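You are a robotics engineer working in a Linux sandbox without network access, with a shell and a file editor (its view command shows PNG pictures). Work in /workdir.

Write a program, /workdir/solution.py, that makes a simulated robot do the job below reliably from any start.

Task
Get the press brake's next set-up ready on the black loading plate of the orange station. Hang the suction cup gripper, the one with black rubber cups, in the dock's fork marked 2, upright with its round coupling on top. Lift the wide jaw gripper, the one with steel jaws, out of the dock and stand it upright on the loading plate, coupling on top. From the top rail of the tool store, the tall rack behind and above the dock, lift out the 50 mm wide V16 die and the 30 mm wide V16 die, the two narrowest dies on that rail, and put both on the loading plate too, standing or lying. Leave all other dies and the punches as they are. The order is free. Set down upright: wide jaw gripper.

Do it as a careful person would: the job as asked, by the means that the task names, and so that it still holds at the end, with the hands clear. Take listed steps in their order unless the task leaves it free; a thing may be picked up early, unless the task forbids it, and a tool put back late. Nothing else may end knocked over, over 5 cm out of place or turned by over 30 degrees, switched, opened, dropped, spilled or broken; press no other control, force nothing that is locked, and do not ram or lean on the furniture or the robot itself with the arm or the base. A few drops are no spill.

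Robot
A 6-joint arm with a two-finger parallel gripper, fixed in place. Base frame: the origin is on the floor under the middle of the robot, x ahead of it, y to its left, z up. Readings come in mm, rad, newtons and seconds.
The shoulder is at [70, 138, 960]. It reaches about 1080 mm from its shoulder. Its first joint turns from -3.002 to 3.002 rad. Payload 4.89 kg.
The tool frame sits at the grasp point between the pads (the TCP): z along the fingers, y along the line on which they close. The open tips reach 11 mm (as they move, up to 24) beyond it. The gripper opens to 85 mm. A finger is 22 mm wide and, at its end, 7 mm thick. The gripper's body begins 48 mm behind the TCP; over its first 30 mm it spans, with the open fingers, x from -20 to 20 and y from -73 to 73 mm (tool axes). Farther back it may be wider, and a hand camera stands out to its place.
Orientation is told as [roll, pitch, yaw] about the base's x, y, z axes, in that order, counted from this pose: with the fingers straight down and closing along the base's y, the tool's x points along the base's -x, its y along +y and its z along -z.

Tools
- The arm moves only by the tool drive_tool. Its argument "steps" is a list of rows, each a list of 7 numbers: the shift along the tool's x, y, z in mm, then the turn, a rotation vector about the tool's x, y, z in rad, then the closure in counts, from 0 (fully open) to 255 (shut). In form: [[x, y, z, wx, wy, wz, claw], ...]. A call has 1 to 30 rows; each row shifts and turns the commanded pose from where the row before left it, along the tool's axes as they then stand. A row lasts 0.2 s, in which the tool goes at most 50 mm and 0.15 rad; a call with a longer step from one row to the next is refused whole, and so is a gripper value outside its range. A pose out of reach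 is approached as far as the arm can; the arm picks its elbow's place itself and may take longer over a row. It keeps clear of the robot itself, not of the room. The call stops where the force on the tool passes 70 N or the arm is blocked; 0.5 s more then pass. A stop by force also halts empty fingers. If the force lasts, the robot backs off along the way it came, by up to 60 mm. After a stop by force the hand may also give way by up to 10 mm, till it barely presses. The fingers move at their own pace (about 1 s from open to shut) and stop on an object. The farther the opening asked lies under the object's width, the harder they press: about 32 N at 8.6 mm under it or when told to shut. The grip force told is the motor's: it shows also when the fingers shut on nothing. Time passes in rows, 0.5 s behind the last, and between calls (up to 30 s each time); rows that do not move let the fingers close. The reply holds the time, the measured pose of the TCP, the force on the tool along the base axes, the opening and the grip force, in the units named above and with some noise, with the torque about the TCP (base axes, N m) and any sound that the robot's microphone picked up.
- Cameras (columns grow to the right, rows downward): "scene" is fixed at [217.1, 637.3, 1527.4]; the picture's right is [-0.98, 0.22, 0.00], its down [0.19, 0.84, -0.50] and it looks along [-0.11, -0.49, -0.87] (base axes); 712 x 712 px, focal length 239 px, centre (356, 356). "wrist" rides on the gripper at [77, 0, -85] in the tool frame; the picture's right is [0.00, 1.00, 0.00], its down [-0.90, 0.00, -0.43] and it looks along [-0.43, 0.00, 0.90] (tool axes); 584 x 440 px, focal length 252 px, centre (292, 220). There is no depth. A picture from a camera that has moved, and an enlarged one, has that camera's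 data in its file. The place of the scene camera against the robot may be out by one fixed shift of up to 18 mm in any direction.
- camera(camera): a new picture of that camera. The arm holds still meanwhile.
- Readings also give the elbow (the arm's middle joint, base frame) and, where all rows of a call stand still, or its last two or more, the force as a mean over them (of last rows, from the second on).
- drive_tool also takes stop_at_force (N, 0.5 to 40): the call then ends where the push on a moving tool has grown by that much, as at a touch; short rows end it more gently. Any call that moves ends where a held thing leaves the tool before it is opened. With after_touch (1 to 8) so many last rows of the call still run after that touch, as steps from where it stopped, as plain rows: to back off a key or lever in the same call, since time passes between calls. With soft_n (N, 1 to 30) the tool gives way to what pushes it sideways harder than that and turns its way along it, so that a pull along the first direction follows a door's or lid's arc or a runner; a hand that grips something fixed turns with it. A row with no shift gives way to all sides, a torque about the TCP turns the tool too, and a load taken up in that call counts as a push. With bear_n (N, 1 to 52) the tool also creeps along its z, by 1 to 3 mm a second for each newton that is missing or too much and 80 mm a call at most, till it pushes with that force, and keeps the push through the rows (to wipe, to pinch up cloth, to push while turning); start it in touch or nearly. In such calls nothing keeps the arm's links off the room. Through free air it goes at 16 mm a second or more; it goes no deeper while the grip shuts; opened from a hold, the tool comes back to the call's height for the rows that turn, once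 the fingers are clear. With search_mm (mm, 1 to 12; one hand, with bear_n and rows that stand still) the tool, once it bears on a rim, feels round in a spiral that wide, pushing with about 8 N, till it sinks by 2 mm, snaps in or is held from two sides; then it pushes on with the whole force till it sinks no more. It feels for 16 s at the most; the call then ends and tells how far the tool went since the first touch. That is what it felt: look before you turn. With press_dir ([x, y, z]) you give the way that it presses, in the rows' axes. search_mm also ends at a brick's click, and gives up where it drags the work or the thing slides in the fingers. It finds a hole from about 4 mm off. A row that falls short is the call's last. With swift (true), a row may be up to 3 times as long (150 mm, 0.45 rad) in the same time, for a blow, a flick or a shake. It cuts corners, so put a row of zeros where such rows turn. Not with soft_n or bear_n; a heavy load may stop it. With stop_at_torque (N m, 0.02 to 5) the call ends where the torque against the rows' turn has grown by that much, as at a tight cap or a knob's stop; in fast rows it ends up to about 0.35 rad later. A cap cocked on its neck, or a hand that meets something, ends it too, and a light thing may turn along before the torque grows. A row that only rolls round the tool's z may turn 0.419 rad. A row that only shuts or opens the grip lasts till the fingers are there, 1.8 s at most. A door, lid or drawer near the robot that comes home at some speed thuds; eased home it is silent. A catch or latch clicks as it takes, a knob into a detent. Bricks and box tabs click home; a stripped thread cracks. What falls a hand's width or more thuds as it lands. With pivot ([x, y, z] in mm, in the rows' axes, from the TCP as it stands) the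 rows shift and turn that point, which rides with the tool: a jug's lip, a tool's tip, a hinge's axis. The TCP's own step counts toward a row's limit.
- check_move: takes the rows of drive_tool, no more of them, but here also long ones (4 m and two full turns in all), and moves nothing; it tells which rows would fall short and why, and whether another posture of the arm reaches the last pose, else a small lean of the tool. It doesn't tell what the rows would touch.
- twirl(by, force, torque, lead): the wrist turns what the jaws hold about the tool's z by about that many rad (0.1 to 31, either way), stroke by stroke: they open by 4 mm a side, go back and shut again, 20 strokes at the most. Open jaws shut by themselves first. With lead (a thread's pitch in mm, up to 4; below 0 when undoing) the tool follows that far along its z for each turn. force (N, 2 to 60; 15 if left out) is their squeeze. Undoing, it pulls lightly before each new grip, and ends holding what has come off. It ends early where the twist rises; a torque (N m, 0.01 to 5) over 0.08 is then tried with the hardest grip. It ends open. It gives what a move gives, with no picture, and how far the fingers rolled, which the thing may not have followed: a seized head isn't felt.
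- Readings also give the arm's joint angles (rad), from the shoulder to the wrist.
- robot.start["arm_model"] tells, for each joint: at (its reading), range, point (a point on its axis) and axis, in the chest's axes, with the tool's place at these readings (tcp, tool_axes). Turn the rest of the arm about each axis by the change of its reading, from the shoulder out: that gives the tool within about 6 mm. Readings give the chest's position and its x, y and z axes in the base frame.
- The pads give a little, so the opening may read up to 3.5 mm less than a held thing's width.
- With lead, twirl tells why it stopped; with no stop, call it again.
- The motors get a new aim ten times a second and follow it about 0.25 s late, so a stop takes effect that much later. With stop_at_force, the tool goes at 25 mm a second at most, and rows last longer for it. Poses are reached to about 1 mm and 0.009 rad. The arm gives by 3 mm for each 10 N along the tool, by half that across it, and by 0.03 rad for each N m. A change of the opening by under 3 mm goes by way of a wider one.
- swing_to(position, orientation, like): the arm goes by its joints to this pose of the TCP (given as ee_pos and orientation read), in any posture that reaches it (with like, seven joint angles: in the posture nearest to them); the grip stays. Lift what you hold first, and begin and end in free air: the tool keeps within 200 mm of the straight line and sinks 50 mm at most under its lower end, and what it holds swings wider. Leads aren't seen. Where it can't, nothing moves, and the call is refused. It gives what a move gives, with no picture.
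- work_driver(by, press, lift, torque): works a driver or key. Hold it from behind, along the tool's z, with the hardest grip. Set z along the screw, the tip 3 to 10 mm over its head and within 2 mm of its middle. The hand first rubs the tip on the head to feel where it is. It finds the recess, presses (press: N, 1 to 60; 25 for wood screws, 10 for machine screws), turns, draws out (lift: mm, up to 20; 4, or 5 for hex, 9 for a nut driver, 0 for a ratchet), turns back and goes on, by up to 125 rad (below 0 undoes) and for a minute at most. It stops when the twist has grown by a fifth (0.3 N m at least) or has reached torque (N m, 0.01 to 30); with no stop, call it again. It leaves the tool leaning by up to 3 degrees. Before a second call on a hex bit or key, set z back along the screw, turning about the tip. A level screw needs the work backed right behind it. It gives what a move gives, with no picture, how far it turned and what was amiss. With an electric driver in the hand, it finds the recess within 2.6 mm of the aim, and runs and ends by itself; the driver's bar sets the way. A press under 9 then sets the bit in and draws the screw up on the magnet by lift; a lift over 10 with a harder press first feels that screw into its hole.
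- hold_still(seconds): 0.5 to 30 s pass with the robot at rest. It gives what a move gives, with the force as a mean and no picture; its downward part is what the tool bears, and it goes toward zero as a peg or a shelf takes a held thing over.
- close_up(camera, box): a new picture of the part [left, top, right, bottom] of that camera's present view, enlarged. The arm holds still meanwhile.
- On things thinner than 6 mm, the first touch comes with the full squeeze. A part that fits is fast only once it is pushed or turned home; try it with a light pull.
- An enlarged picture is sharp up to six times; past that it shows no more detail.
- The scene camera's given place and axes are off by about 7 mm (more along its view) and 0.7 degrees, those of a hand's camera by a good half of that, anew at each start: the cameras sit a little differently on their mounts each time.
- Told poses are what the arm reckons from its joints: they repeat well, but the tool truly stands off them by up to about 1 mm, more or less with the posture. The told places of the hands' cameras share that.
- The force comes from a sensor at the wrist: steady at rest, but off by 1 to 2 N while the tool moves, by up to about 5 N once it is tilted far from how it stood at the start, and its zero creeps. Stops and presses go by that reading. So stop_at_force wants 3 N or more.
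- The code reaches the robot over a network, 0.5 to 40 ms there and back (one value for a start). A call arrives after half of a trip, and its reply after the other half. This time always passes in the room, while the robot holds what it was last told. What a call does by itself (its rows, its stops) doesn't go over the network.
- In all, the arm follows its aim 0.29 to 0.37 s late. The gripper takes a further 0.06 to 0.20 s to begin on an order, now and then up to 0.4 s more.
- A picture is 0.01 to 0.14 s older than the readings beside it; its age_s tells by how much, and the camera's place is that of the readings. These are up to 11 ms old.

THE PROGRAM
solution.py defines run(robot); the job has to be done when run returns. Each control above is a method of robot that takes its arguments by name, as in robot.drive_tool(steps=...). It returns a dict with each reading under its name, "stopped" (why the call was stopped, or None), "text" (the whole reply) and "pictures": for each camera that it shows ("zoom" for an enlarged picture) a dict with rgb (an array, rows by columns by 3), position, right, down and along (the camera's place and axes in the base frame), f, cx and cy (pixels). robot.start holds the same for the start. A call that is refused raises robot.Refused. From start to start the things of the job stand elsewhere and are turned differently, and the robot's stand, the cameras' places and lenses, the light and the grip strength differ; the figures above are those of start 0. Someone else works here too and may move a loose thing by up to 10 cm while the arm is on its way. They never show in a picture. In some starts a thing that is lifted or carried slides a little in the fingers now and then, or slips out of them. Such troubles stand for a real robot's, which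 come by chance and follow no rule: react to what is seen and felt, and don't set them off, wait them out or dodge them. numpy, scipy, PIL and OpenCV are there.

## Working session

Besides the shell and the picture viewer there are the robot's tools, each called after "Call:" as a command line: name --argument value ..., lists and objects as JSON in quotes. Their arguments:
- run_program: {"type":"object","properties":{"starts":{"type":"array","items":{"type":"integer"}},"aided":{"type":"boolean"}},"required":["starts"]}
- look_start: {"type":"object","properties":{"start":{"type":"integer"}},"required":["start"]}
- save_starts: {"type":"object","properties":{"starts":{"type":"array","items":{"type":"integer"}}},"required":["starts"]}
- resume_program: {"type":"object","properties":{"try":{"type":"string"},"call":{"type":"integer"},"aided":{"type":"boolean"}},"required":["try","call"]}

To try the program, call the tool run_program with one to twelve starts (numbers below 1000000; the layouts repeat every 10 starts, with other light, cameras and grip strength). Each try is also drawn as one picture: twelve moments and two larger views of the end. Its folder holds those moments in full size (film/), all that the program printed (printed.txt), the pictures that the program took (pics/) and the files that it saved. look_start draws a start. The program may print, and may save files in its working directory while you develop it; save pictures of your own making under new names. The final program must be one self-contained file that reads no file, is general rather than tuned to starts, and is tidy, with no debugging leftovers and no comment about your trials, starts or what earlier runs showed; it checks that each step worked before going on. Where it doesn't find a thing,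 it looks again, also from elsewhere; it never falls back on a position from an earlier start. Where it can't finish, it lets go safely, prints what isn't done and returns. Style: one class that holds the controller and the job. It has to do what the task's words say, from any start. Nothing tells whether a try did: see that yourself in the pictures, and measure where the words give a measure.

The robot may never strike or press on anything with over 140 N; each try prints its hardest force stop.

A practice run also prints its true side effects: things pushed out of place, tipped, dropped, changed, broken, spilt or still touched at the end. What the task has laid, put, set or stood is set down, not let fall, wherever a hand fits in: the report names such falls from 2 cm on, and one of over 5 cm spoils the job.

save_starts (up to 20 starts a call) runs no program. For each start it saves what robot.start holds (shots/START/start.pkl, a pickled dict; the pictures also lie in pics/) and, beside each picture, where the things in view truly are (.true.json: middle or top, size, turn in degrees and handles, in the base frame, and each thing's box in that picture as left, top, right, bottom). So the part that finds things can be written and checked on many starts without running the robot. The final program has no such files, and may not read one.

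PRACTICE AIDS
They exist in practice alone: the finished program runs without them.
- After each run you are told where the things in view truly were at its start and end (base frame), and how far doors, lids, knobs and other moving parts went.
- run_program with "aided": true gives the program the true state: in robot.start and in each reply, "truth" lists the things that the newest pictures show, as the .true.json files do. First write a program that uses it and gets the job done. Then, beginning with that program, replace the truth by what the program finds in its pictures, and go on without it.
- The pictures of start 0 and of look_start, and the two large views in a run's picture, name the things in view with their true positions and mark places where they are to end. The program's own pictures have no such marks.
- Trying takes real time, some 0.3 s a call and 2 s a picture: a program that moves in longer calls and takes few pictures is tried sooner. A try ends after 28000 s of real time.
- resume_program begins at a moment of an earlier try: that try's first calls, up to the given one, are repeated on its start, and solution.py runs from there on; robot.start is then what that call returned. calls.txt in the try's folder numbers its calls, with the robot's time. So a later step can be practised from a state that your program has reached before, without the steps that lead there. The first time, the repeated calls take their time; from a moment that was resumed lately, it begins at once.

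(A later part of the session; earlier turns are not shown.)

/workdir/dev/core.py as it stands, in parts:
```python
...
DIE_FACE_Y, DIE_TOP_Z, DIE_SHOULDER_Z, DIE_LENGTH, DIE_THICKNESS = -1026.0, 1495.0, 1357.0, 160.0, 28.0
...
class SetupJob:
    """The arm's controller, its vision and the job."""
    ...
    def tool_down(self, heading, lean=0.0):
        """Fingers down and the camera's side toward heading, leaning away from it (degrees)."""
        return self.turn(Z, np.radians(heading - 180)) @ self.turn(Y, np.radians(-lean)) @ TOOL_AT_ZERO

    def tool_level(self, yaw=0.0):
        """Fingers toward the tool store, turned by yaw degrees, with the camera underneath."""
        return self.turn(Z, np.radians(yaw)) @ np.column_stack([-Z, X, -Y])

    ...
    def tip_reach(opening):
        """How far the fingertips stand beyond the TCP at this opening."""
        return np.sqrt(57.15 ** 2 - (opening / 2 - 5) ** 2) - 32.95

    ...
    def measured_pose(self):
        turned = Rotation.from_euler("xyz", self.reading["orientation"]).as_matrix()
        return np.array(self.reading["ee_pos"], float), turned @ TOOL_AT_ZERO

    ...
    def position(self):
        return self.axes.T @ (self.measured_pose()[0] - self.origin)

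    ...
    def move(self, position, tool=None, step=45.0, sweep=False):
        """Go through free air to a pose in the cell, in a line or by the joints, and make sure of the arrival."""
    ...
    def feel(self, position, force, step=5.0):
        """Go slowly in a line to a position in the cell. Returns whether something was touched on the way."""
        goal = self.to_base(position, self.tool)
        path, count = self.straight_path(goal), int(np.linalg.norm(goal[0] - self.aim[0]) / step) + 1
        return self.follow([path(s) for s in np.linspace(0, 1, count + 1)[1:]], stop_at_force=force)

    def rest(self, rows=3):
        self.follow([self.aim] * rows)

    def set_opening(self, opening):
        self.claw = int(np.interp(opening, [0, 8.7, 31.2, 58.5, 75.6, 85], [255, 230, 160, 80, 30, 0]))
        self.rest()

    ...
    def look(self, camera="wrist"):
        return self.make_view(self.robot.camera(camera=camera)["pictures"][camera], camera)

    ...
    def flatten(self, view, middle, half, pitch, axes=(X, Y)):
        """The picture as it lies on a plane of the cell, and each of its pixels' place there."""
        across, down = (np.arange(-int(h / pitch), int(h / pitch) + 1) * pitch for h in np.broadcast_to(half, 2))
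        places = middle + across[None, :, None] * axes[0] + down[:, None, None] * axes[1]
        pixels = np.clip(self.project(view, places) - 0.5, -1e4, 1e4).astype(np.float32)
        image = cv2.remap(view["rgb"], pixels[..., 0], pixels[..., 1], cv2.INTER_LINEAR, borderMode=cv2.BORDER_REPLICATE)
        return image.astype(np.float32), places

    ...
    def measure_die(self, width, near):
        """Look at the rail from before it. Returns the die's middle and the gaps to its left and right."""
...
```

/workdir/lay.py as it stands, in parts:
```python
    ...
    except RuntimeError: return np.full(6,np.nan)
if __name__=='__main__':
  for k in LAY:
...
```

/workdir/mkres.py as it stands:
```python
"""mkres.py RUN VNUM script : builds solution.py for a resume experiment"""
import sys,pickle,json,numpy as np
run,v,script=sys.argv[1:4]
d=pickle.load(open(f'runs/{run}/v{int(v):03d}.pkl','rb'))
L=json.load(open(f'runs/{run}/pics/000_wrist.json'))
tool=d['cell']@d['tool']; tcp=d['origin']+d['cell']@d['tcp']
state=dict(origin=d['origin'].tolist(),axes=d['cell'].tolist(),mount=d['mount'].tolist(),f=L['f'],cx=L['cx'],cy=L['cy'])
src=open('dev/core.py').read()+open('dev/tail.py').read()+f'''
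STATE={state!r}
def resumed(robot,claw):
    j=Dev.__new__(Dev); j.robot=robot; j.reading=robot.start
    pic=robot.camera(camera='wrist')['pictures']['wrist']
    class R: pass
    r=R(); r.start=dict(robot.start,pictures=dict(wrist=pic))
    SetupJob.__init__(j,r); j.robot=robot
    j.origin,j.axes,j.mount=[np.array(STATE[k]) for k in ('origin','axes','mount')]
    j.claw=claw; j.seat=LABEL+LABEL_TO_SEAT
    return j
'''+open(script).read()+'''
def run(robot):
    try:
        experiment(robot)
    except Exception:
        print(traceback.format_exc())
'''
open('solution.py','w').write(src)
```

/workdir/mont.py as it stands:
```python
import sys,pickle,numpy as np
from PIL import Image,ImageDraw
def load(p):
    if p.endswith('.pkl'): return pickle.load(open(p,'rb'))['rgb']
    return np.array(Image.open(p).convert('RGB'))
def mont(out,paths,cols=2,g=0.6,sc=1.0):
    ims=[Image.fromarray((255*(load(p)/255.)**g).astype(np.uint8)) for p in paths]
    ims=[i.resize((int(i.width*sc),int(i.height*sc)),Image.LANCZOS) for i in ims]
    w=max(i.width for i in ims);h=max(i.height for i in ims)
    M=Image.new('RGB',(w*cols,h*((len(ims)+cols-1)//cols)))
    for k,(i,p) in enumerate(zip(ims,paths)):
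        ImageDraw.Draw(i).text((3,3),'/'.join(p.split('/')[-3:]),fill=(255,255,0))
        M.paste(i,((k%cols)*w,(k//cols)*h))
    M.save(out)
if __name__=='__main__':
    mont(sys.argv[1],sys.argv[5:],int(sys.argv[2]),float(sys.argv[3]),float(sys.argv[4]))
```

```bash
cd /workdir; for s in 40 41 42 44 46 47 48 49; do echo "== $s"; grep -E "^    (touch|dies|held offset|die down|coupling 0\.[0-4])" runs/031_start$s/log.txt | cut -c1-110 ; done; grep -E "^    (touch|slide)" runs/031_start46/log.txt
```

```text
== 40
    coupling 0.17 [-315.93 -700.49  790.  ]
    held offset [ 1. -1.  4.]
    dies [[-429.8, -401.9], [-379.2, -331.5], [-326.5, -228.8], [-223.8, -200.0]]
    die down [0.54 0.07 0.65]
    dies [[-379.8, -332.0], [-327.0, -229.0], [-224.1, -200.0]]
    touch [ -326.51 -1025.83  1384.07] 5.45
    dies [[-381.8, -334.0], [-326.5, -228.5], [-223.5, -200.0]]
    touch [ -328.07 -1026.4   1383.07] 5.28
    dies [[-422.2, -374.5], [-326.5, -228.5], [-223.8, -200.0]]
    die down [-0.49 -1.77  1.18]
    held offset [1. 1. 4.]
== 41
    coupling 0.18 [-315.83 -701.68  790.  ]
    held offset [ 3.  -0.5  3. ]
    dies [[-429.9, -402.2], [-379.6, -332.1], [-327.0, -229.9], [-225.0, -200.0]]
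    die down [0.63 0.73 4.14]
    dies [[-379.6, -332.2], [-327.2, -230.1], [-225.0, -200.0]]
    touch [ -327.   -1026.38  1382.56] 8.6
    dies [[-382.0, -334.6], [-327.2, -230.1], [-225.0, -200.0]]
    touch [ -330.2  -1027.48  1383.16] 8.28
    dies [[-422.5, -375.0], [-326.8, -229.6], [-224.8, -200.0]]
    die down [0.83 0.75 1.07]
    held offset [1.  1.5 0. ]
== 42
    coupling 0.19 [-316.52 -701.61  790.  ]
    held offset [1. 0. 5.]
    dies [[-430.4, -402.1], [-379.9, -331.6], [-327.4, -229.1], [-224.9, -200.0]]
    die down [ 0.52 -0.45  2.04]
    dies [[-380.0, -331.9], [-327.4, -229.5], [-225.1, -200.0]]
    touch [ -327.06 -1027.15  1383.56] 10.24
    dies [[-381.9, -333.9], [-327.6, -229.4], [-225.0, -200.0]]
    touch [ -328.97 -1027.75  1383.06] 10.62
    dies [[-383.5, -335.4], [-327.5, -229.4], [-225.1, -200.0]]
    touch [ -331.27 -1028.45  1383.76] 10.98
    dies [[-423.8, -375.6], [-327.1, -229.1], [-224.9, -200.0]]
    die down [ 0.52 -1.29  2.67]
    held offset [0.5 0.5 6. ]
== 44
    coupling 0.17 [-315.89 -700.14  790.  ]
    held offset [0.5 0.5 5. ]
    dies [[-430.0, -401.6], [-379.5, -331.2], [-326.8, -228.6], [-224.4, -200.0]]
    die down [0.45 0.49 1.08]
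    dies [[-379.6, -331.4], [-326.9, -228.8], [-224.4, -200.0]]
    touch [ -327.08 -1027.49  1382.79] 7.05
    dies [[-381.4, -333.2], [-327.2, -228.9], [-224.5, -200.0]]
    touch [ -327.92 -1027.49  1384.29] 7.12
    dies [[-382.4, -334.1], [-327.0, -228.9], [-224.5, -200.0]]
    touch [ -328.99 -1027.41  1382.69] 7.51
    dies [[-418.0, -369.5], [-326.6, -228.6], [-224.4, -200.0]]
    die down [0.06 0.13 1.81]
    held offset [0. 1. 5.]
== 46
    coupling 0.17 [-315.1  -701.19  790.  ]
    held offset [1.  0.5 4. ]
    dies [[-430.1, -402.4], [-379.5, -331.6], [-326.6, -228.9], [-223.9, -200.0]]
    die down [1.65 0.3  0.82]
    dies [[-379.6, -331.6], [-326.6, -228.6], [-223.8, -200.0]]
    touch [ -327.56 -1025.98  1383.24] 11.79
    dies [[-380.8, -332.9], [-326.9, -228.9], [-223.9, -200.0]]
    touch [ -327.42 -1026.83  1383.34] 11.89
    dies [[-380.9, -333.1], [-326.9, -228.9], [-223.6, -200.0]]
    touch [ -327.35 -1026.9   1383.64] 12.31
    dies [[-381.9, -334.0], [-327.1, -229.1], [-224.1, -200.0]]
    touch [ -328.76 -1026.62  1382.04] 12.07
    dies [[-383.2, -335.5], [-326.9, -228.9], [-224.1, -200.0]]
    touch [ -331.03 -1027.32  1383.84] 12.59
    dies [[-412.6, -364.8], [-326.5, -228.6], [-223.9, -200.0]]
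    die down [ 1.11 -0.    1.96]
    held offset [0.5 1.5 4. ]
== 47
    coupling 0.18 [-315.83 -702.75  790.  ]
    held offset [ 1.5 -0.5  5. ]
    dies [[-430.8, -402.8], [-380.2, -332.4], [-327.5, -229.9], [-225.0, -200.0]]
    die down [-0.67  0.16  0.28]
    dies [[-380.1, -332.4], [-327.5, -229.6], [-224.8, -200.0]]
    touch [ -327.67 -1026.83  1383.6 ] 4.87
    dies [[-381.0, -333.2], [-327.8, -229.9], [-224.9, -200.0]]
    touch [ -327.96 -1026.97  1382.8 ] 4.95
    dies [[-381.5, -333.8], [-327.8, -229.9], [-224.8, -200.0]]
    touch [ -328.66 -1026.97  1382.8 ] 5.24
    dies [[-382.0, -334.4], [-327.8, -229.9], [-225.0, -200.0]]
    touch [ -328.8  -1026.83  1383.3 ] 4.97
    dies [[-382.5, -334.9], [-327.6, -230.0], [-225.0, -200.0]]
    touch [ -330.29 -1027.18  1383.  ] 5.37
    dies [[-419.4, -371.2], [-327.0, -229.4], [-224.6, -200.0]]
    die down [0.56 0.05 0.51]
    held offset [0.  0.5 5. ]
== 48
    coupling 0.17 [-316.12 -702.98  790.  ]
    held offset [ 1.  -0.5  3. ]
    dies [[-430.0, -402.0], [-379.6, -331.5], [-326.9, -228.9], [-224.4, -200.0]]
    die down [ 1.54 -0.08  3.66]
    dies [[-379.8, -331.9], [-327.2, -229.4], [-224.8, -200.0]]
    touch [ -327.4  -1025.87  1382.68] 14.22
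    dies [[-381.2, -333.2], [-327.2, -229.1], [-224.4, -200.0]]
    touch [ -328.03 -1026.51  1382.98] 14.44
    dies [[-381.8, -334.0], [-327.2, -229.4], [-224.6, -200.0]]
    touch [ -328.95 -1026.58  1383.08] 14.45
    dies [[-382.8, -334.9], [-327.2, -229.4], [-224.8, -200.0]]
    touch [ -330.01 -1027.22  1383.08] 14.16
    dies [[-421.5, -373.2], [-326.8, -228.9], [-224.5, -200.0]]
    die down [ 0.57  0.66 13.3 ]
== 49
    coupling 0.19 [-316.02 -703.45  790.  ]
    held offset [2. 0. 5.]
    dies [[-430.2, -402.2], [-380.1, -332.0], [-327.5, -229.5], [-225.1, -200.0]]
    die down [ 2.03 -1.02  2.65]
    dies [[-380.1, -332.0], [-327.5, -229.6], [-225.1, -200.0]]
    touch [ -327.33 -1026.83  1384.37] 6.33
    dies [[-381.2, -333.4], [-327.8, -229.8], [-225.2, -200.0]]
    touch [ -329.31 -1027.82  1383.67] 6.77
    dies [[-381.6, -333.8], [-327.8, -229.8], [-225.1, -200.0]]
    touch [ -329.02 -1027.54  1383.37] 6.38
    dies [[-382.1, -334.2], [-327.6, -229.6], [-225.2, -200.0]]
    touch [ -329.31 -1027.4   1382.67] 7.41
    dies [[-417.6, -369.5], [-327.1, -229.4], [-225.2, -200.0]]
    die down [ 0.14 -0.37  0.68]
    held offset [0.5 1.  4. ]
    touch [ -327.56 -1025.98  1383.24] 11.79
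    slide [ -328.06 -1028.03  1383.64] [-1.12 10.47 -1.7 ] None
    slide [ -331.59 -1028.74  1383.94] [ 0.51 11.53 -1.4 ] None
    slide [ -334.92 -1028.38  1384.24] [ 4.18 11.1  -1.6 ] None
    slide [ -339.09 -1028.73  1384.44] [ 3.76 11.52 -1.9 ] None
    slide [ -349.84 -1028.57  1384.34] [ 3.69 10.89 -1.6 ] None
    slide [ -360.3  -1028.56  1384.34] [ 4.47 11.1  -0.8 ] None
    touch [ -327.42 -1026.83  1383.34] 11.89
    slide [ -327.56 -1027.82  1383.64] [-0.91 10.11 -2.8 ] None
    slide [ -330.11 -1028.1   1383.84] [ 3.97 11.31 -1.7 ] None
    slide [ -333.71 -1028.88  1384.54] [ 4.75 12.65 -1.3 ] None
    slide [ -338.73 -1028.8   1384.84] [ 3.12 11.88 -1.5 ] None
    slide [ -349.34 -1029.92  1385.54] [ 3.69 10.6   0.1 ] None
    slide [ -360.02 -1030.12  1384.54] [ 4.26 12.86 -1.8 ] None
    touch [ -327.35 -1026.9   1383.64] 12.31
    slide [ -327.63 -1028.03  1383.64] [-1.47 11.95 -3.5 ] None
    slide [ -330.18 -1028.46  1384.04] [ 4.19 11.38 -1.4 ] None
    slide [ -334.14 -1029.16  1384.54] [ 4.12 13.15 -1.7 ] None
    slide [ -338.59 -1028.8   1384.34] [ 4.11 11.45 -1.1 ] None
    slide [ -349.34 -1028.79  1384.54] [ 4.75 12.93 -1.7 ] None
    slide [ -360.09 -1028.63  1384.34] [ 4.82 13.57 -0.9 ] None
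    touch [ -328.76 -1026.62  1382.04] 12.07
    slide [ -328.76 -1027.89  1382.74] [-0.34 10.25 -2.8 ] None
    slide [ -331.73 -1028.88  1382.84] [ 1.22 11.38 -1.1 ] None
    slide [ -334.92 -1029.37  1383.24] [ 5.04 13.36 -1.9 ] None
    slide [ -339.94 -1028.73  1383.74] [ 4.12 12.86 -2.  ] None
    slide [ -351.18 -1028.36  1383.64] [ 3.55 11.73 -1.4 ] None
    slide [ -362.07 -1028.35  1382.64] [ 3.55 11.31 -1.2 ] None
    touch [ -331.03 -1027.32  1383.84] 12.59
    slide [ -330.89 -1028.74  1384.14] [-2.46 11.67 -1.4 ] None
    slide [ -332.02 -1029.3   1384.04] [ 5.32 10.95 -1.4 ] None
    slide [ -335.35 -1036.3   1384.14] [ 7.22  9.33 -1.  ] None
    slide [ -340.87 -1044.78  1383.64] [ 4.6   6.71 -2.1 ] None
    slide [ -352.06 -1057.21  1383.74] [ 4.96  7.49 -1.2 ] None
```

```bash
cd /workdir; sed -n 36,50p runs/031_start43/calls.txt; grep -n "pic " runs/031_start43/log.txt | tail -4; ls runs/031_start43/film; python3 mont.py v/a.png 2 0.7 0.8 runs/031_start43/film/10_* runs/031_start43/film/11_* runs/031_start43/v009.pkl runs/031_start43/v008.pkl
```

```text
36 54.1 s close_up
37 57.2 s drive_tool
38 58.5 s drive_tool
39 60.2 s drive_tool
40 60.2 s close_up
41 61.9 s drive_tool
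42 64.4 s drive_tool
43 66.3 s drive_tool
44 68.2 s drive_tool
45 70.5 s drive_tool
46 72.6 s drive_tool
47 75.1 s hold_still
48 75.1 s camera
49 75.1 s camera
32:  pic 10 wrist 290
37:  pic 11 wrist 565
45:  pic 12 wrist 252
46:  pic 13 scene 239
00_0s.png
01_5s.png
02_12s.png
03_28s.png
04_33s.png
05_41s.png
06_47s.png
07_54s.png
08_60s.png
09_73s.png
10_75s.png
11_75s.png
```

View /workdir/v/a.png

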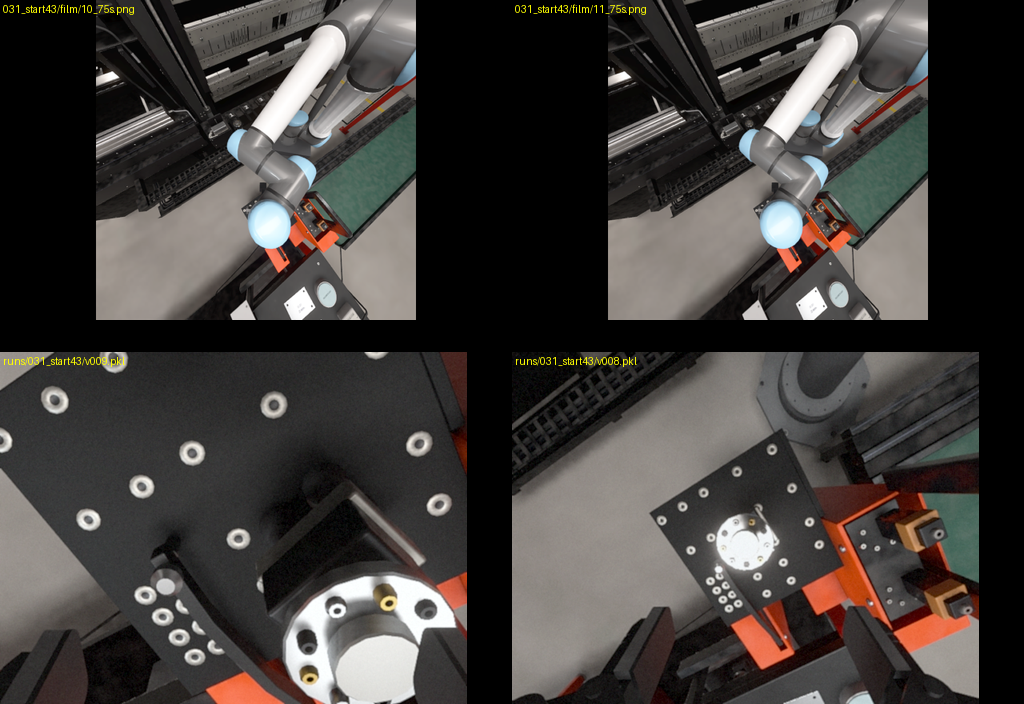

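```bash
cd /workdir; cat > dev/x1.py <<'EOF'
def experiment(robot):
    j=resumed(robot,255)
    try:
        j.feel(j.position+25*Z,35)
        z=j.position[2]
        j.move([0,-130,z])
        j.move(j.seat+95*Y+(z-790)*Z,j.tool_down(180),sweep=True)
        j.move(j.seat+95*Y+20*Z)
    except RuntimeError as e: print(e)
    robot.hold_still(seconds=2); j.look()
EOF
python3 mkres.py 031_start43 11 dev/x1.py
```

```text
(no output)
```

Call:
resume_program --try "031_start43" --call 43

```text
start 43: the program ran to its end; ended at 73 s after 5 calls; force stops 0; side effects: none; picture: runs/032_start43/film.png
truly, at the start (base frame, mm): suction cup gripper middle [132.0, 542.0, 867.0], turned -132.0 degrees; second gripper fork top [372.0, -168.0, 668.0], turned -135.0 degrees; wide jaw gripper middle [479.0, -62.0, 735.0], turned -135.0 degrees
truly, at the end (base frame, mm): suction cup gripper middle [147.0, 497.0, 867.0], turned -118.0 degrees; wide jaw gripper middle [479.0, -62.0, 735.0], turned -135.0 degrees; black loading plate top [99.0, 537.0, 800.0], turned -135.0 degrees; thickness feeler arm middle [89.0, 677.0, 808.0], turned to -0.0 degrees (shut 0.0, open 40.0)
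truly, parts that move: thickness feeler arm turns from 0 (shut) to 40 (open) degrees: -0 at the start, -0 to -0 on the way, -0 at the end; tool lift slides from 0 (shut) to 420 (open) mm: -0 at the start, -0 to -0 on the way, -0 at the end
71.0 move/experiment [   1. -130.  945.] stopped in row 11: the held thing left the tool; the commanded pose is now the measured one None
a move was stopped (stopped in row 11: the held thing left the tool; the commanded pose is now the measured one)
```

```bash
cd /workdir; grep -n -B6 -m1 "touch" runs/031_start46/log.txt | cut -c1-150; grep "pic " runs/031_start46/log.txt | tr '\n' ' '; awk '$2>225 && $2<245' runs/031_start46/calls.txt;  grep -n -B8 -m1 "touch" runs/031_start41/log.txt | cut -c1-150; awk '$2>200 && $2<235' runs/031_start41/calls.txt
```

```text
95-    dies [[-379.6, -331.6], [-326.6, -228.6], [-223.8, -200.0]]
96- 196.7 rest/set_opening/slide_die                 [-386.5 -900.3 1459.7] e [-1.5 -0.3 -0.3] F [-0.6  1.4 -0.7] T [-0.23 -0.21  0.12] w 75.1 0.1  
97- 198.8 move/slide_die                             [-367.5 -967.4 1383.1] e [-1.2 -0.1  0.1] F [-0.5  1.9 -0.9] T [-0.21 -0.22  0.01] w 75.1 0.0  
98- 201.0 move/slide_die                             [ -367.9 -1017.3  1383.2] e [-1.5 -0.   0.2] F [-0.5  1.6 -0.8] T [-0.21 -0.23  0.01] w 75.1 0.0 
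99- 202.9 rest/slide_die/grip_die                    [ -367.8 -1017.3  1383.2] e [-1.4  0.1  0.2] F [-0.5  1.8 -0.8] T [-0.21 -0.23 -0.01] w 75.1 0.1 
100- 205.9 feel/slide_die/grip_die                    [ -367.8 -1027.3  1383.2] e [0. 0. 0.] F [-0.8  2.2 -1.5] T [-0.3  -0.25  0.05] w 75.1 0.4 stopp
101:    touch [ -327.56 -1025.98  1383.24] 11.79
  pic 1 wrist 370   pic 2 wrist 448   pic 3 wrist 647   pic 4 wrist 607   pic 5 wrist 452   pic 6 wrist 705   pic 7 wrist 859   pic 8 wrist 298   pic 9 wrist 583   pic 10 wrist 559   pic 11 wrist 808   pic 12 wrist 872   pic 13 wrist 327   pic 14 wrist 252   pic 15 wrist 252   pic 16 wrist 496   pic 17 wrist 326   pic 18 wrist 328   pic 19 wrist 329   pic 20 wrist 329   pic 21 wrist 327   pic 22 wrist 327   pic 23 wrist 252   pic 24 wrist 252   pic 25 wrist 494   pic 26 wrist 535   pic 27 wrist 802   pic 28 wrist 808   pic 29 wrist 556   pic 30 wrist 832   pic 31 wrist 608 103 226.4 s drive_tool
104 231.1 s drive_tool
105 233.4 s drive_tool
106 234.7 s drive_tool
107 236.6 s drive_tool
108 238.7 s drive_tool
109 241.0 s drive_tool
110 241.0 s close_up
111 242.4 s drive_tool
112 244.5 s drive_tool
96- 199.1 move/measure_die                           [-384.6 -900.1 1459.9] e [ 0.4 -0.1 -0.1] F [ 2.9 -1.2 -2. ] T [-0.35  0.02 -0.27] w 84.7 0.0  
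97-  pic 17 wrist 335
98-    dies [[-379.6, -332.2], [-327.2, -230.1], [-225.0, -200.0]]
99- 200.7 rest/set_opening/slide_die                 [-384.6 -900.1 1459.9] e [ 0.4 -0.1 -0.1] F [ 3.  -1.5 -2.4] T [-0.39  0.02 -0.3 ] w 74.9 0.0  
100- 202.8 move/slide_die                             [-366.6 -968.2 1382.3] e [ 0.1 -0.9 -0.7] F [ 3.9 -2.3 -2.1] T [-0.33 -0.04 -0.23] w 74.9 0.1  
101- 204.9 move/slide_die                             [ -366.  -1018.1  1382.6] e [ 0.6 -0.8 -0.4] F [ 3.2 -1.1 -1.4] T [-0.25  0.01 -0.21] w 74.9 0.1
102- 206.8 rest/slide_die/grip_die                    [ -366.  -1018.   1382.7] e [ 0.6 -0.7 -0.3] F [ 3.2 -1.2 -0.9] T [-0.18  0.02 -0.21] w 74.9 0.1
103- 210.0 feel/slide_die/grip_die                    [ -367.2 -1027.7  1382.6] e [0. 0. 0.] F [ 4.4 -0.9 -1.9] T [-0.29 -0.02 -0.29] w 75.2 0.3 stopp
104:    touch [ -327.   -1026.38  1382.56] 8.6
96 200.7 s drive_tool
97 202.8 s drive_tool
98 204.9 s drive_tool
99 206.8 s drive_tool
100 210.0 s drive_tool
101 211.7 s drive_tool
102 216.4 s drive_tool
103 221.1 s drive_tool
104 225.8 s drive_tool
105 230.5 s drive_tool
```

```bash
cd /workdir; awk '$2>190 && $2<198' runs/031_start46/calls.txt; cat > dev/x1.py <<'EOF'
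YAW,PUSH=22,20
def experiment(robot):
    self=j=resumed(robot,0); edge=-330.5
    tool = self.tool_level(YAW)
    self.set_opening(75.6)
    corner = tool @ [0, 37.8, self.tip_reach(75.6)]
    start = np.array([edge + 4.5, DIE_FACE_Y, DIE_SHOULDER_Z + 26]) - corner
    self.move(start + 60 * Y, tool)
    for k in range(5):
        self.move(start + 8 * Y, step=20)
        self.rest(6)
        base=self.axes.T @ self.reading["mean force"]
        push = float(np.clip(base[1] + PUSH, 1, 40))
        self.feel(start - 8 * Y, 3, step=1.0)
        t=self.position
        print("touch", self.position + corner, round(push,1))
        along, press = tool.T @ -X, [float(v) for v in tool.T @ -Y]
        for stride in [0.0] + [0.2] * 8:
            rows = [[*map(float, stride * along), 0, 0, 0, self.claw]] * 10
            self.reading = self.robot.drive_tool(steps=rows, bear_n=push, press_dir=press)
            print("  ", (self.position-t).round(1), (self.axes.T @ self.reading["contact_force"]-base).round(1), self.reading['gripper_width'], self.reading["stopped"] or '')
            if t[1]-self.position[1]>6: break
        self.aim = self.measured_pose()[0], self.aim[1]
        if t[1]-self.position[1]>6: break
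        self.move(self.position + 15 * Y, step=5)
    self.move(self.position + 3*X+50 * Y, step=10)
    print(self.measure_die(50,-380))
EOF
python3 mkres.py 031_start46 17 dev/x1.py
```

```text
91 191.1 s drive_tool
92 195.2 s drive_tool
93 195.2 s close_up
94 196.7 s drive_tool
```

```bash
cd /workdir; grep -n "195\.\|194\." runs/031_start46/calls.txt
```

```text
92:92 195.2 s drive_tool
93:93 195.2 s close_up
```

Call:
resume_program --try "031_start46" --call 92

```text
start 46: the program ran to its end; ended at 231 s after 17 calls; force stops 0; side effects: none; picture: runs/033_start46/film.png
truly, at the start (base frame, mm): suction cup gripper middle [303.0, 754.0, 867.0], turned -20.0 degrees; second gripper fork top [584.0, -27.0, 668.0], turned -135.0 degrees; wide jaw gripper middle [691.0, 80.0, 735.0], turned -135.0 degrees; black loading plate top [311.0, 679.0, 800.0], turned -135.0 degrees; vee-sixteen die middle [795.0, -308.0, 1415.0], turned -135.0 degrees; vee-sixteen die middle [753.0, -351.0, 1415.0], turned -135.0 degrees
truly, at the end (base frame, mm): suction cup gripper middle [585.0, -26.0, 735.0], turned -80.0 degrees; second gripper fork top [584.0, -27.0, 668.0], turned -135.0 degrees; wide jaw gripper middle [691.0, 80.0, 735.0], turned -135.0 degrees; black loading plate top [311.0, 679.0, 800.0], turned -135.0 degrees; vee-sixteen die middle [795.0, -310.0, 1415.0], turned -135.0 degrees; vee-sixteen die middle [363.0, 704.0, 814.0], turned -135.0 degrees; vee-sixteen die middle [850.0, -253.0, 1415.0], turned -135.0 degrees; gooseneck punch middle [641.0, -447.0, 1415.0], turned -135.0 degrees; vee-sixteen die middle [923.0, -180.0, 1415.0], turned -135.0 degrees; gooseneck punch middle [568.0, -520.0, 1415.0],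 turned -135.0 degrees; vee-twenty die middle [771.0, -332.0, 1151.0], turned -135.0 degrees; vee-twenty die middle [796.0, -307.0, 1151.0], turned -135.0 degrees; vee-twenty die middle [753.0, -350.0, 1151.0], turned -135.0 degrees; vee-twenty die middle [732.0, -371.0, 1151.0], turned -135.0 degrees; vee-twenty die middle [714.0, -389.0, 1151.0], turned -135.0 degrees; vee-twenty die middle [851.0, -252.0, 1151.0], turned -135.0 degrees
truly, parts that move: thickness feeler arm turns from 0 (shut) to 40 (open) degrees: -0 at the start, -0 to -0 on the way, -0 at the end
touch [ -325.37 -1025.92  1383.44] 21.7
   [-0.4 -4.   1.2] [-1.1 19.6 -3.4] 78.0 
   [-0.7 -5.2  1.7] [ 3.  19.3 -1.3] 78.0 
   [-1.  -5.4  1.7] [ 7.6 19.  -0.8] 78.5 
   [-2.5 -5.4  2. ] [ 8.8 20.5 -1.4] 78.8 
   [-4.7 -5.4  2.2] [ 8.6 18.7 -0.5] 78.8 
   [-7.1 -6.   2.3] [ 5.3 20.2 -1.5] 78.8 
(np.float64(-357.1875), np.float64(127.8125), np.float64(5.3125))
```

```bash
cd /workdir; cat dev/x1.py | head -5; ls runs | tail -4; python3 mont.py v/a.png 2 0.7 1.0 runs/031_start46/v017.pkl runs/031_start46/v021.pkl
```

```text
YAW,PUSH=22,20
def experiment(robot):
    self=j=resumed(robot,0); edge=-330.5
    tool = self.tool_level(YAW)
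    self.set_opening(75.6)
031_start48
031_start49
032_start43
033_start46
```

View /workdir/v/a.png

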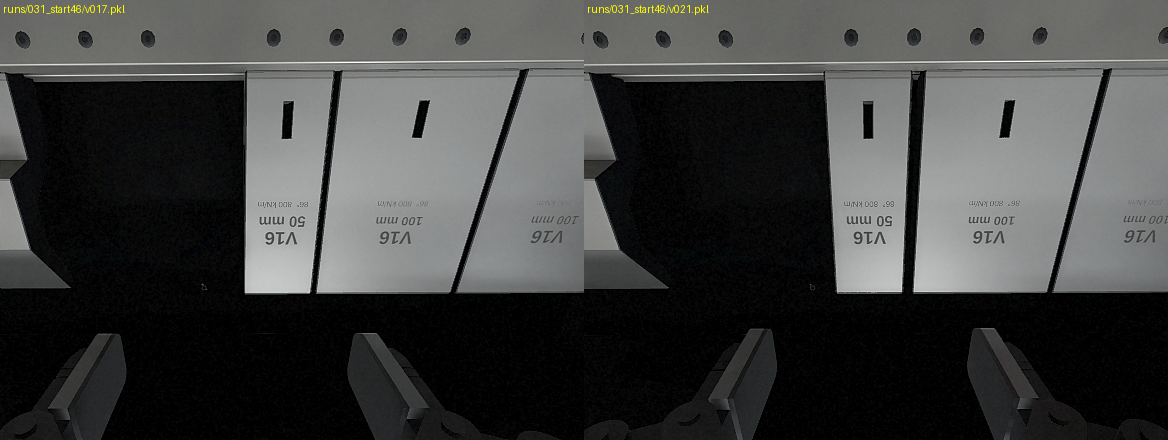

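```bash
cd /workdir; cat > dev/x1.py <<'EOF'
YAW,PUSH,ZH,OFF=10,13,1422,5
def experiment(robot):
    self=j=resumed(robot,0); edge=-330.5
    tool = self.tool_level(YAW)
    self.set_opening(75.6)
    corner = tool @ [0, 37.8, self.tip_reach(75.6)]
    start = np.array([edge + OFF, DIE_FACE_Y, ZH]) - corner
    self.move(start + 60 * Y, tool)
    self.move(start + 8 * Y, step=20)
    self.rest(6)
    base=self.axes.T @ self.reading["mean force"]
    push = float(np.clip(base[1] + PUSH, 1, 40))
    self.feel(start - 8 * Y, 3, step=1.0)
    t=self.position
    print("touch", self.position + corner, round(push,1))
    along, press = tool.T @ -X, [float(v) for v in tool.T @ -Y]
    for k,stride in enumerate([0.0,0.0] + [0.25] * 10):
        rows = [[*map(float, stride * along), 0, 0, 0, self.claw]] * 10
        self.reading = self.robot.drive_tool(steps=rows, bear_n=push, press_dir=press)
        print("  ", (self.position-t).round(1), (self.axes.T @ self.reading["contact_force"]-base).round(1), self.reading['gripper_width'], self.reading["stopped"] or '')
        if k==1: self.look()
        if t[1]-self.position[1]>18: break
    self.look()
    self.aim = self.measured_pose()[0], self.aim[1]
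    self.move(self.position + 3*X+50 * Y, step=10)
    print(self.measure_die(50,-380))
EOF
python3 mkres.py 031_start46 17 dev/x1.py
```

```text
(no output)
```

Call:
resume_program --try "031_start46" --call 92

```text
start 46: the program ran to its end; ended at 246 s after 25 calls; force stops 0; side effects: none; picture: runs/034_start46/film.png
truly, at the start (base frame, mm): suction cup gripper middle [303.0, 754.0, 867.0], turned -20.0 degrees; second gripper fork top [584.0, -27.0, 668.0], turned -135.0 degrees; wide jaw gripper middle [691.0, 80.0, 735.0], turned -135.0 degrees; black loading plate top [311.0, 679.0, 800.0], turned -135.0 degrees; vee-sixteen die middle [795.0, -308.0, 1415.0], turned -135.0 degrees; vee-sixteen die middle [753.0, -351.0, 1415.0], turned -135.0 degrees
truly, at the end (base frame, mm): suction cup gripper middle [585.0, -26.0, 735.0], turned -80.0 degrees; second gripper fork top [584.0, -27.0, 668.0], turned -135.0 degrees; wide jaw gripper middle [691.0, 80.0, 735.0], turned -135.0 degrees; black loading plate top [311.0, 679.0, 800.0], turned -135.0 degrees; vee-sixteen die middle [785.0, -318.0, 1415.0], turned -133.0 degrees; vee-sixteen die middle [363.0, 704.0, 814.0], turned -135.0 degrees; vee-sixteen die middle [850.0, -253.0, 1415.0], turned -135.0 degrees; gooseneck punch middle [641.0, -447.0, 1415.0], turned -135.0 degrees; vee-sixteen die middle [923.0, -180.0, 1415.0], turned -135.0 degrees; gooseneck punch middle [568.0, -520.0, 1415.0], turned -135.0 degrees; vee-twenty die middle [771.0, -332.0, 1151.0], turned -135.0 degrees; vee-twenty die middle [796.0, -307.0, 1151.0], turned -135.0 degrees; vee-twenty die middle [753.0, -350.0, 1151.0], turned -135.0 degrees; vee-twenty die middle [732.0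, -371.0, 1151.0], turned -135.0 degrees; vee-twenty die middle [714.0, -389.0, 1151.0], turned -135.0 degrees; vee-twenty die middle [851.0, -252.0, 1151.0], turned -135.0 degrees
touch [ -325.68 -1025.68  1422.24] 14.7
   [ 0.8 -7.3  2.7] [ 1.  10.2  0.6] 76.4 
   [ 1.7 -8.1  2.5] [ 2.  12.7  0.7] 77.2 
   [-0.2 -8.1  2.5] [ 1.4 14.7 -0.8] 77.2 
   [-1.1 -7.8  2.4] [ 5.6 11.3  1.8] 77.2 
   [-2.5 -7.8  2.2] [ 5.5 11.5  1.6] 77.2 
   [-5.  -7.8  2.4] [ 5.7 12.5 -0.4] 77.2 
   [-5.2 -8.1  2.4] [ 8.2 11.7  0. ] 77.5 
   [-7.  -8.7  2.4] [ 9.  12.7  1.7] 78.0 
   [-7.3 -9.   2.3] [11.6 12.7  1.6] 78.0 
   [-13.2 -14.1   2.4] [3.5 8.6 1.6] 76.4 
   [-13.5 -15.9   2.7] [ 7.  11.8  1.4] 77.5 
   [-15.9 -20.8   1.2] [7.6 4.3 1.5] 76.4 
(np.float64(-370.125), np.float64(114.875), np.float64(18.75))
```

```bash
cd /workdir; cat > dev/x1.py <<'EOF'
YAW,ZH,OFF,DEEP,DIST=0,1422,3.5,12,22
def experiment(robot):
    self=j=resumed(robot,0); edge=-330.5
    tool = self.tool_level(YAW)
    self.set_opening(75.6)
    corner = tool @ [0, 37.8, self.tip_reach(75.6)]
    start = np.array([edge + OFF, DIE_FACE_Y, ZH]) - corner
    self.move(start + 60 * Y, tool)
    self.move(start + 8 * Y, step=20)
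    self.rest(6)
    base=self.axes.T @ self.reading["mean force"]
    for d in ([0,-DEEP,0],[-4,-DEEP,0],[-8,-DEEP,0],[-12,-DEEP,0],[-16,-DEEP,0],[-DIST-6,-DEEP,-35]):
        s=self.feel(start+d,35,step=1.0)
        print("  ", s,(self.position-start).round(1), (self.axes.T @ self.reading["contact_force"]-base).round(1), self.reading['gripper_width'], self.reading["stopped"] or '')
    self.move(self.position + 4*X, step=5)
    self.move(self.position + 60 * Y, step=15)
    print(self.measure_die(50,-380))
EOF
python3 mkres.py 031_start46 17 dev/x1.py
```

```text
(no output)
```

Call:
resume_program --try "031_start46" --call 92

```text
start 46: the program ran to its end; ended at 230 s after 16 calls; force stops 0; side effects: none; picture: runs/035_start46/film.png
truly, at the start (base frame, mm): suction cup gripper middle [303.0, 754.0, 867.0], turned -20.0 degrees; second gripper fork top [584.0, -27.0, 668.0], turned -135.0 degrees; wide jaw gripper middle [691.0, 80.0, 735.0], turned -135.0 degrees; black loading plate top [311.0, 679.0, 800.0], turned -135.0 degrees; vee-sixteen die middle [795.0, -308.0, 1415.0], turned -135.0 degrees; vee-sixteen die middle [753.0, -351.0, 1415.0], turned -135.0 degrees
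truly, at the end (base frame, mm): suction cup gripper middle [585.0, -26.0, 735.0], turned -80.0 degrees; second gripper fork top [584.0, -27.0, 668.0], turned -135.0 degrees; wide jaw gripper middle [691.0, 80.0, 735.0], turned -135.0 degrees; black loading plate top [311.0, 679.0, 800.0], turned -135.0 degrees; vee-sixteen die middle [780.0, -323.0, 1415.0], turned -133.0 degrees; vee-sixteen die middle [363.0, 704.0, 814.0], turned -135.0 degrees; vee-sixteen die middle [850.0, -253.0, 1415.0], turned -135.0 degrees; gooseneck punch middle [641.0, -447.0, 1415.0], turned -135.0 degrees; vee-sixteen die middle [923.0, -180.0, 1415.0], turned -135.0 degrees; gooseneck punch middle [568.0, -520.0, 1415.0], turned -135.0 degrees; vee-twenty die middle [771.0, -332.0, 1151.0], turned -135.0 degrees; vee-twenty die middle [796.0, -307.0, 1151.0], turned -135.0 degrees; vee-twenty die middle [753.0, -350.0, 1151.0], turned -135.0 degrees; vee-twenty die middle [732.0, -371.0, 1151.0], turned -135.0 degrees; vee-twenty die middle [714.0, -389.0, 1151.0], turned -135.0 degrees; vee-twenty die middle [851.0, -252.0, 1151.0], turned -135.0 degrees
   False [ 2.3 -7.2  2.4] [ 3.  11.2 -1. ] 76.7 
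   False [-1.4 -6.8  2.6] [ 4.  12.9 -0.5] 76.7 
   False [-4.4 -6.8  2.3] [ 6.1 12.3  0.5] 77.2 
   False [-6.  -7.4  2.3] [11.1 11.4  1.4] 77.5 
   False [-12.4  -9.8   1.5] [7.6 6.  0.2] 76.7 
   False [-25.2 -12.3 -32.9] [ 5.6 -0.7  2.4] 75.7 
(np.float64(-377.125), np.float64(107.875), np.float64(25.25))
```

```bash
cd /workdir; cat > pl.py <<'EOF'
import sys,glob,pickle,numpy as np,cv2
sys.path.insert(0,'dev')
from core import *
def job(d):
    j=SetupJob.__new__(SetupJob); j.origin,j.axes,j.mount=d['origin'],d['cell'],d['mount']; return j
if __name__=='__main__':
    ims=[]
    for s in (40,41,42,44,46,47,49):
        fs=sorted(glob.glob(f'runs/031_start{s}/v*.pkl'))
        for f in (fs[-7],fs[-1]):
            d=pickle.load(open(f,'rb')); j=job(d)
            im,_=j.flatten(d,np.array([25,0,828.]),135,1.0); im=im[::-1].astype(np.uint8).copy()
            cv2.putText(im,f[13:]+' %d'%d['tcp'][2],(2,12),0,0.4,(255,255,0)); ims.append(im)
    ims.append(ims[0]*0)
    cv2.imwrite('v/a.png',np.vstack([np.hstack(ims[k:k+5]) for k in (0,5,10)])[...,::-1])
EOF
python3 pl.py
```

```text
(no output)
```

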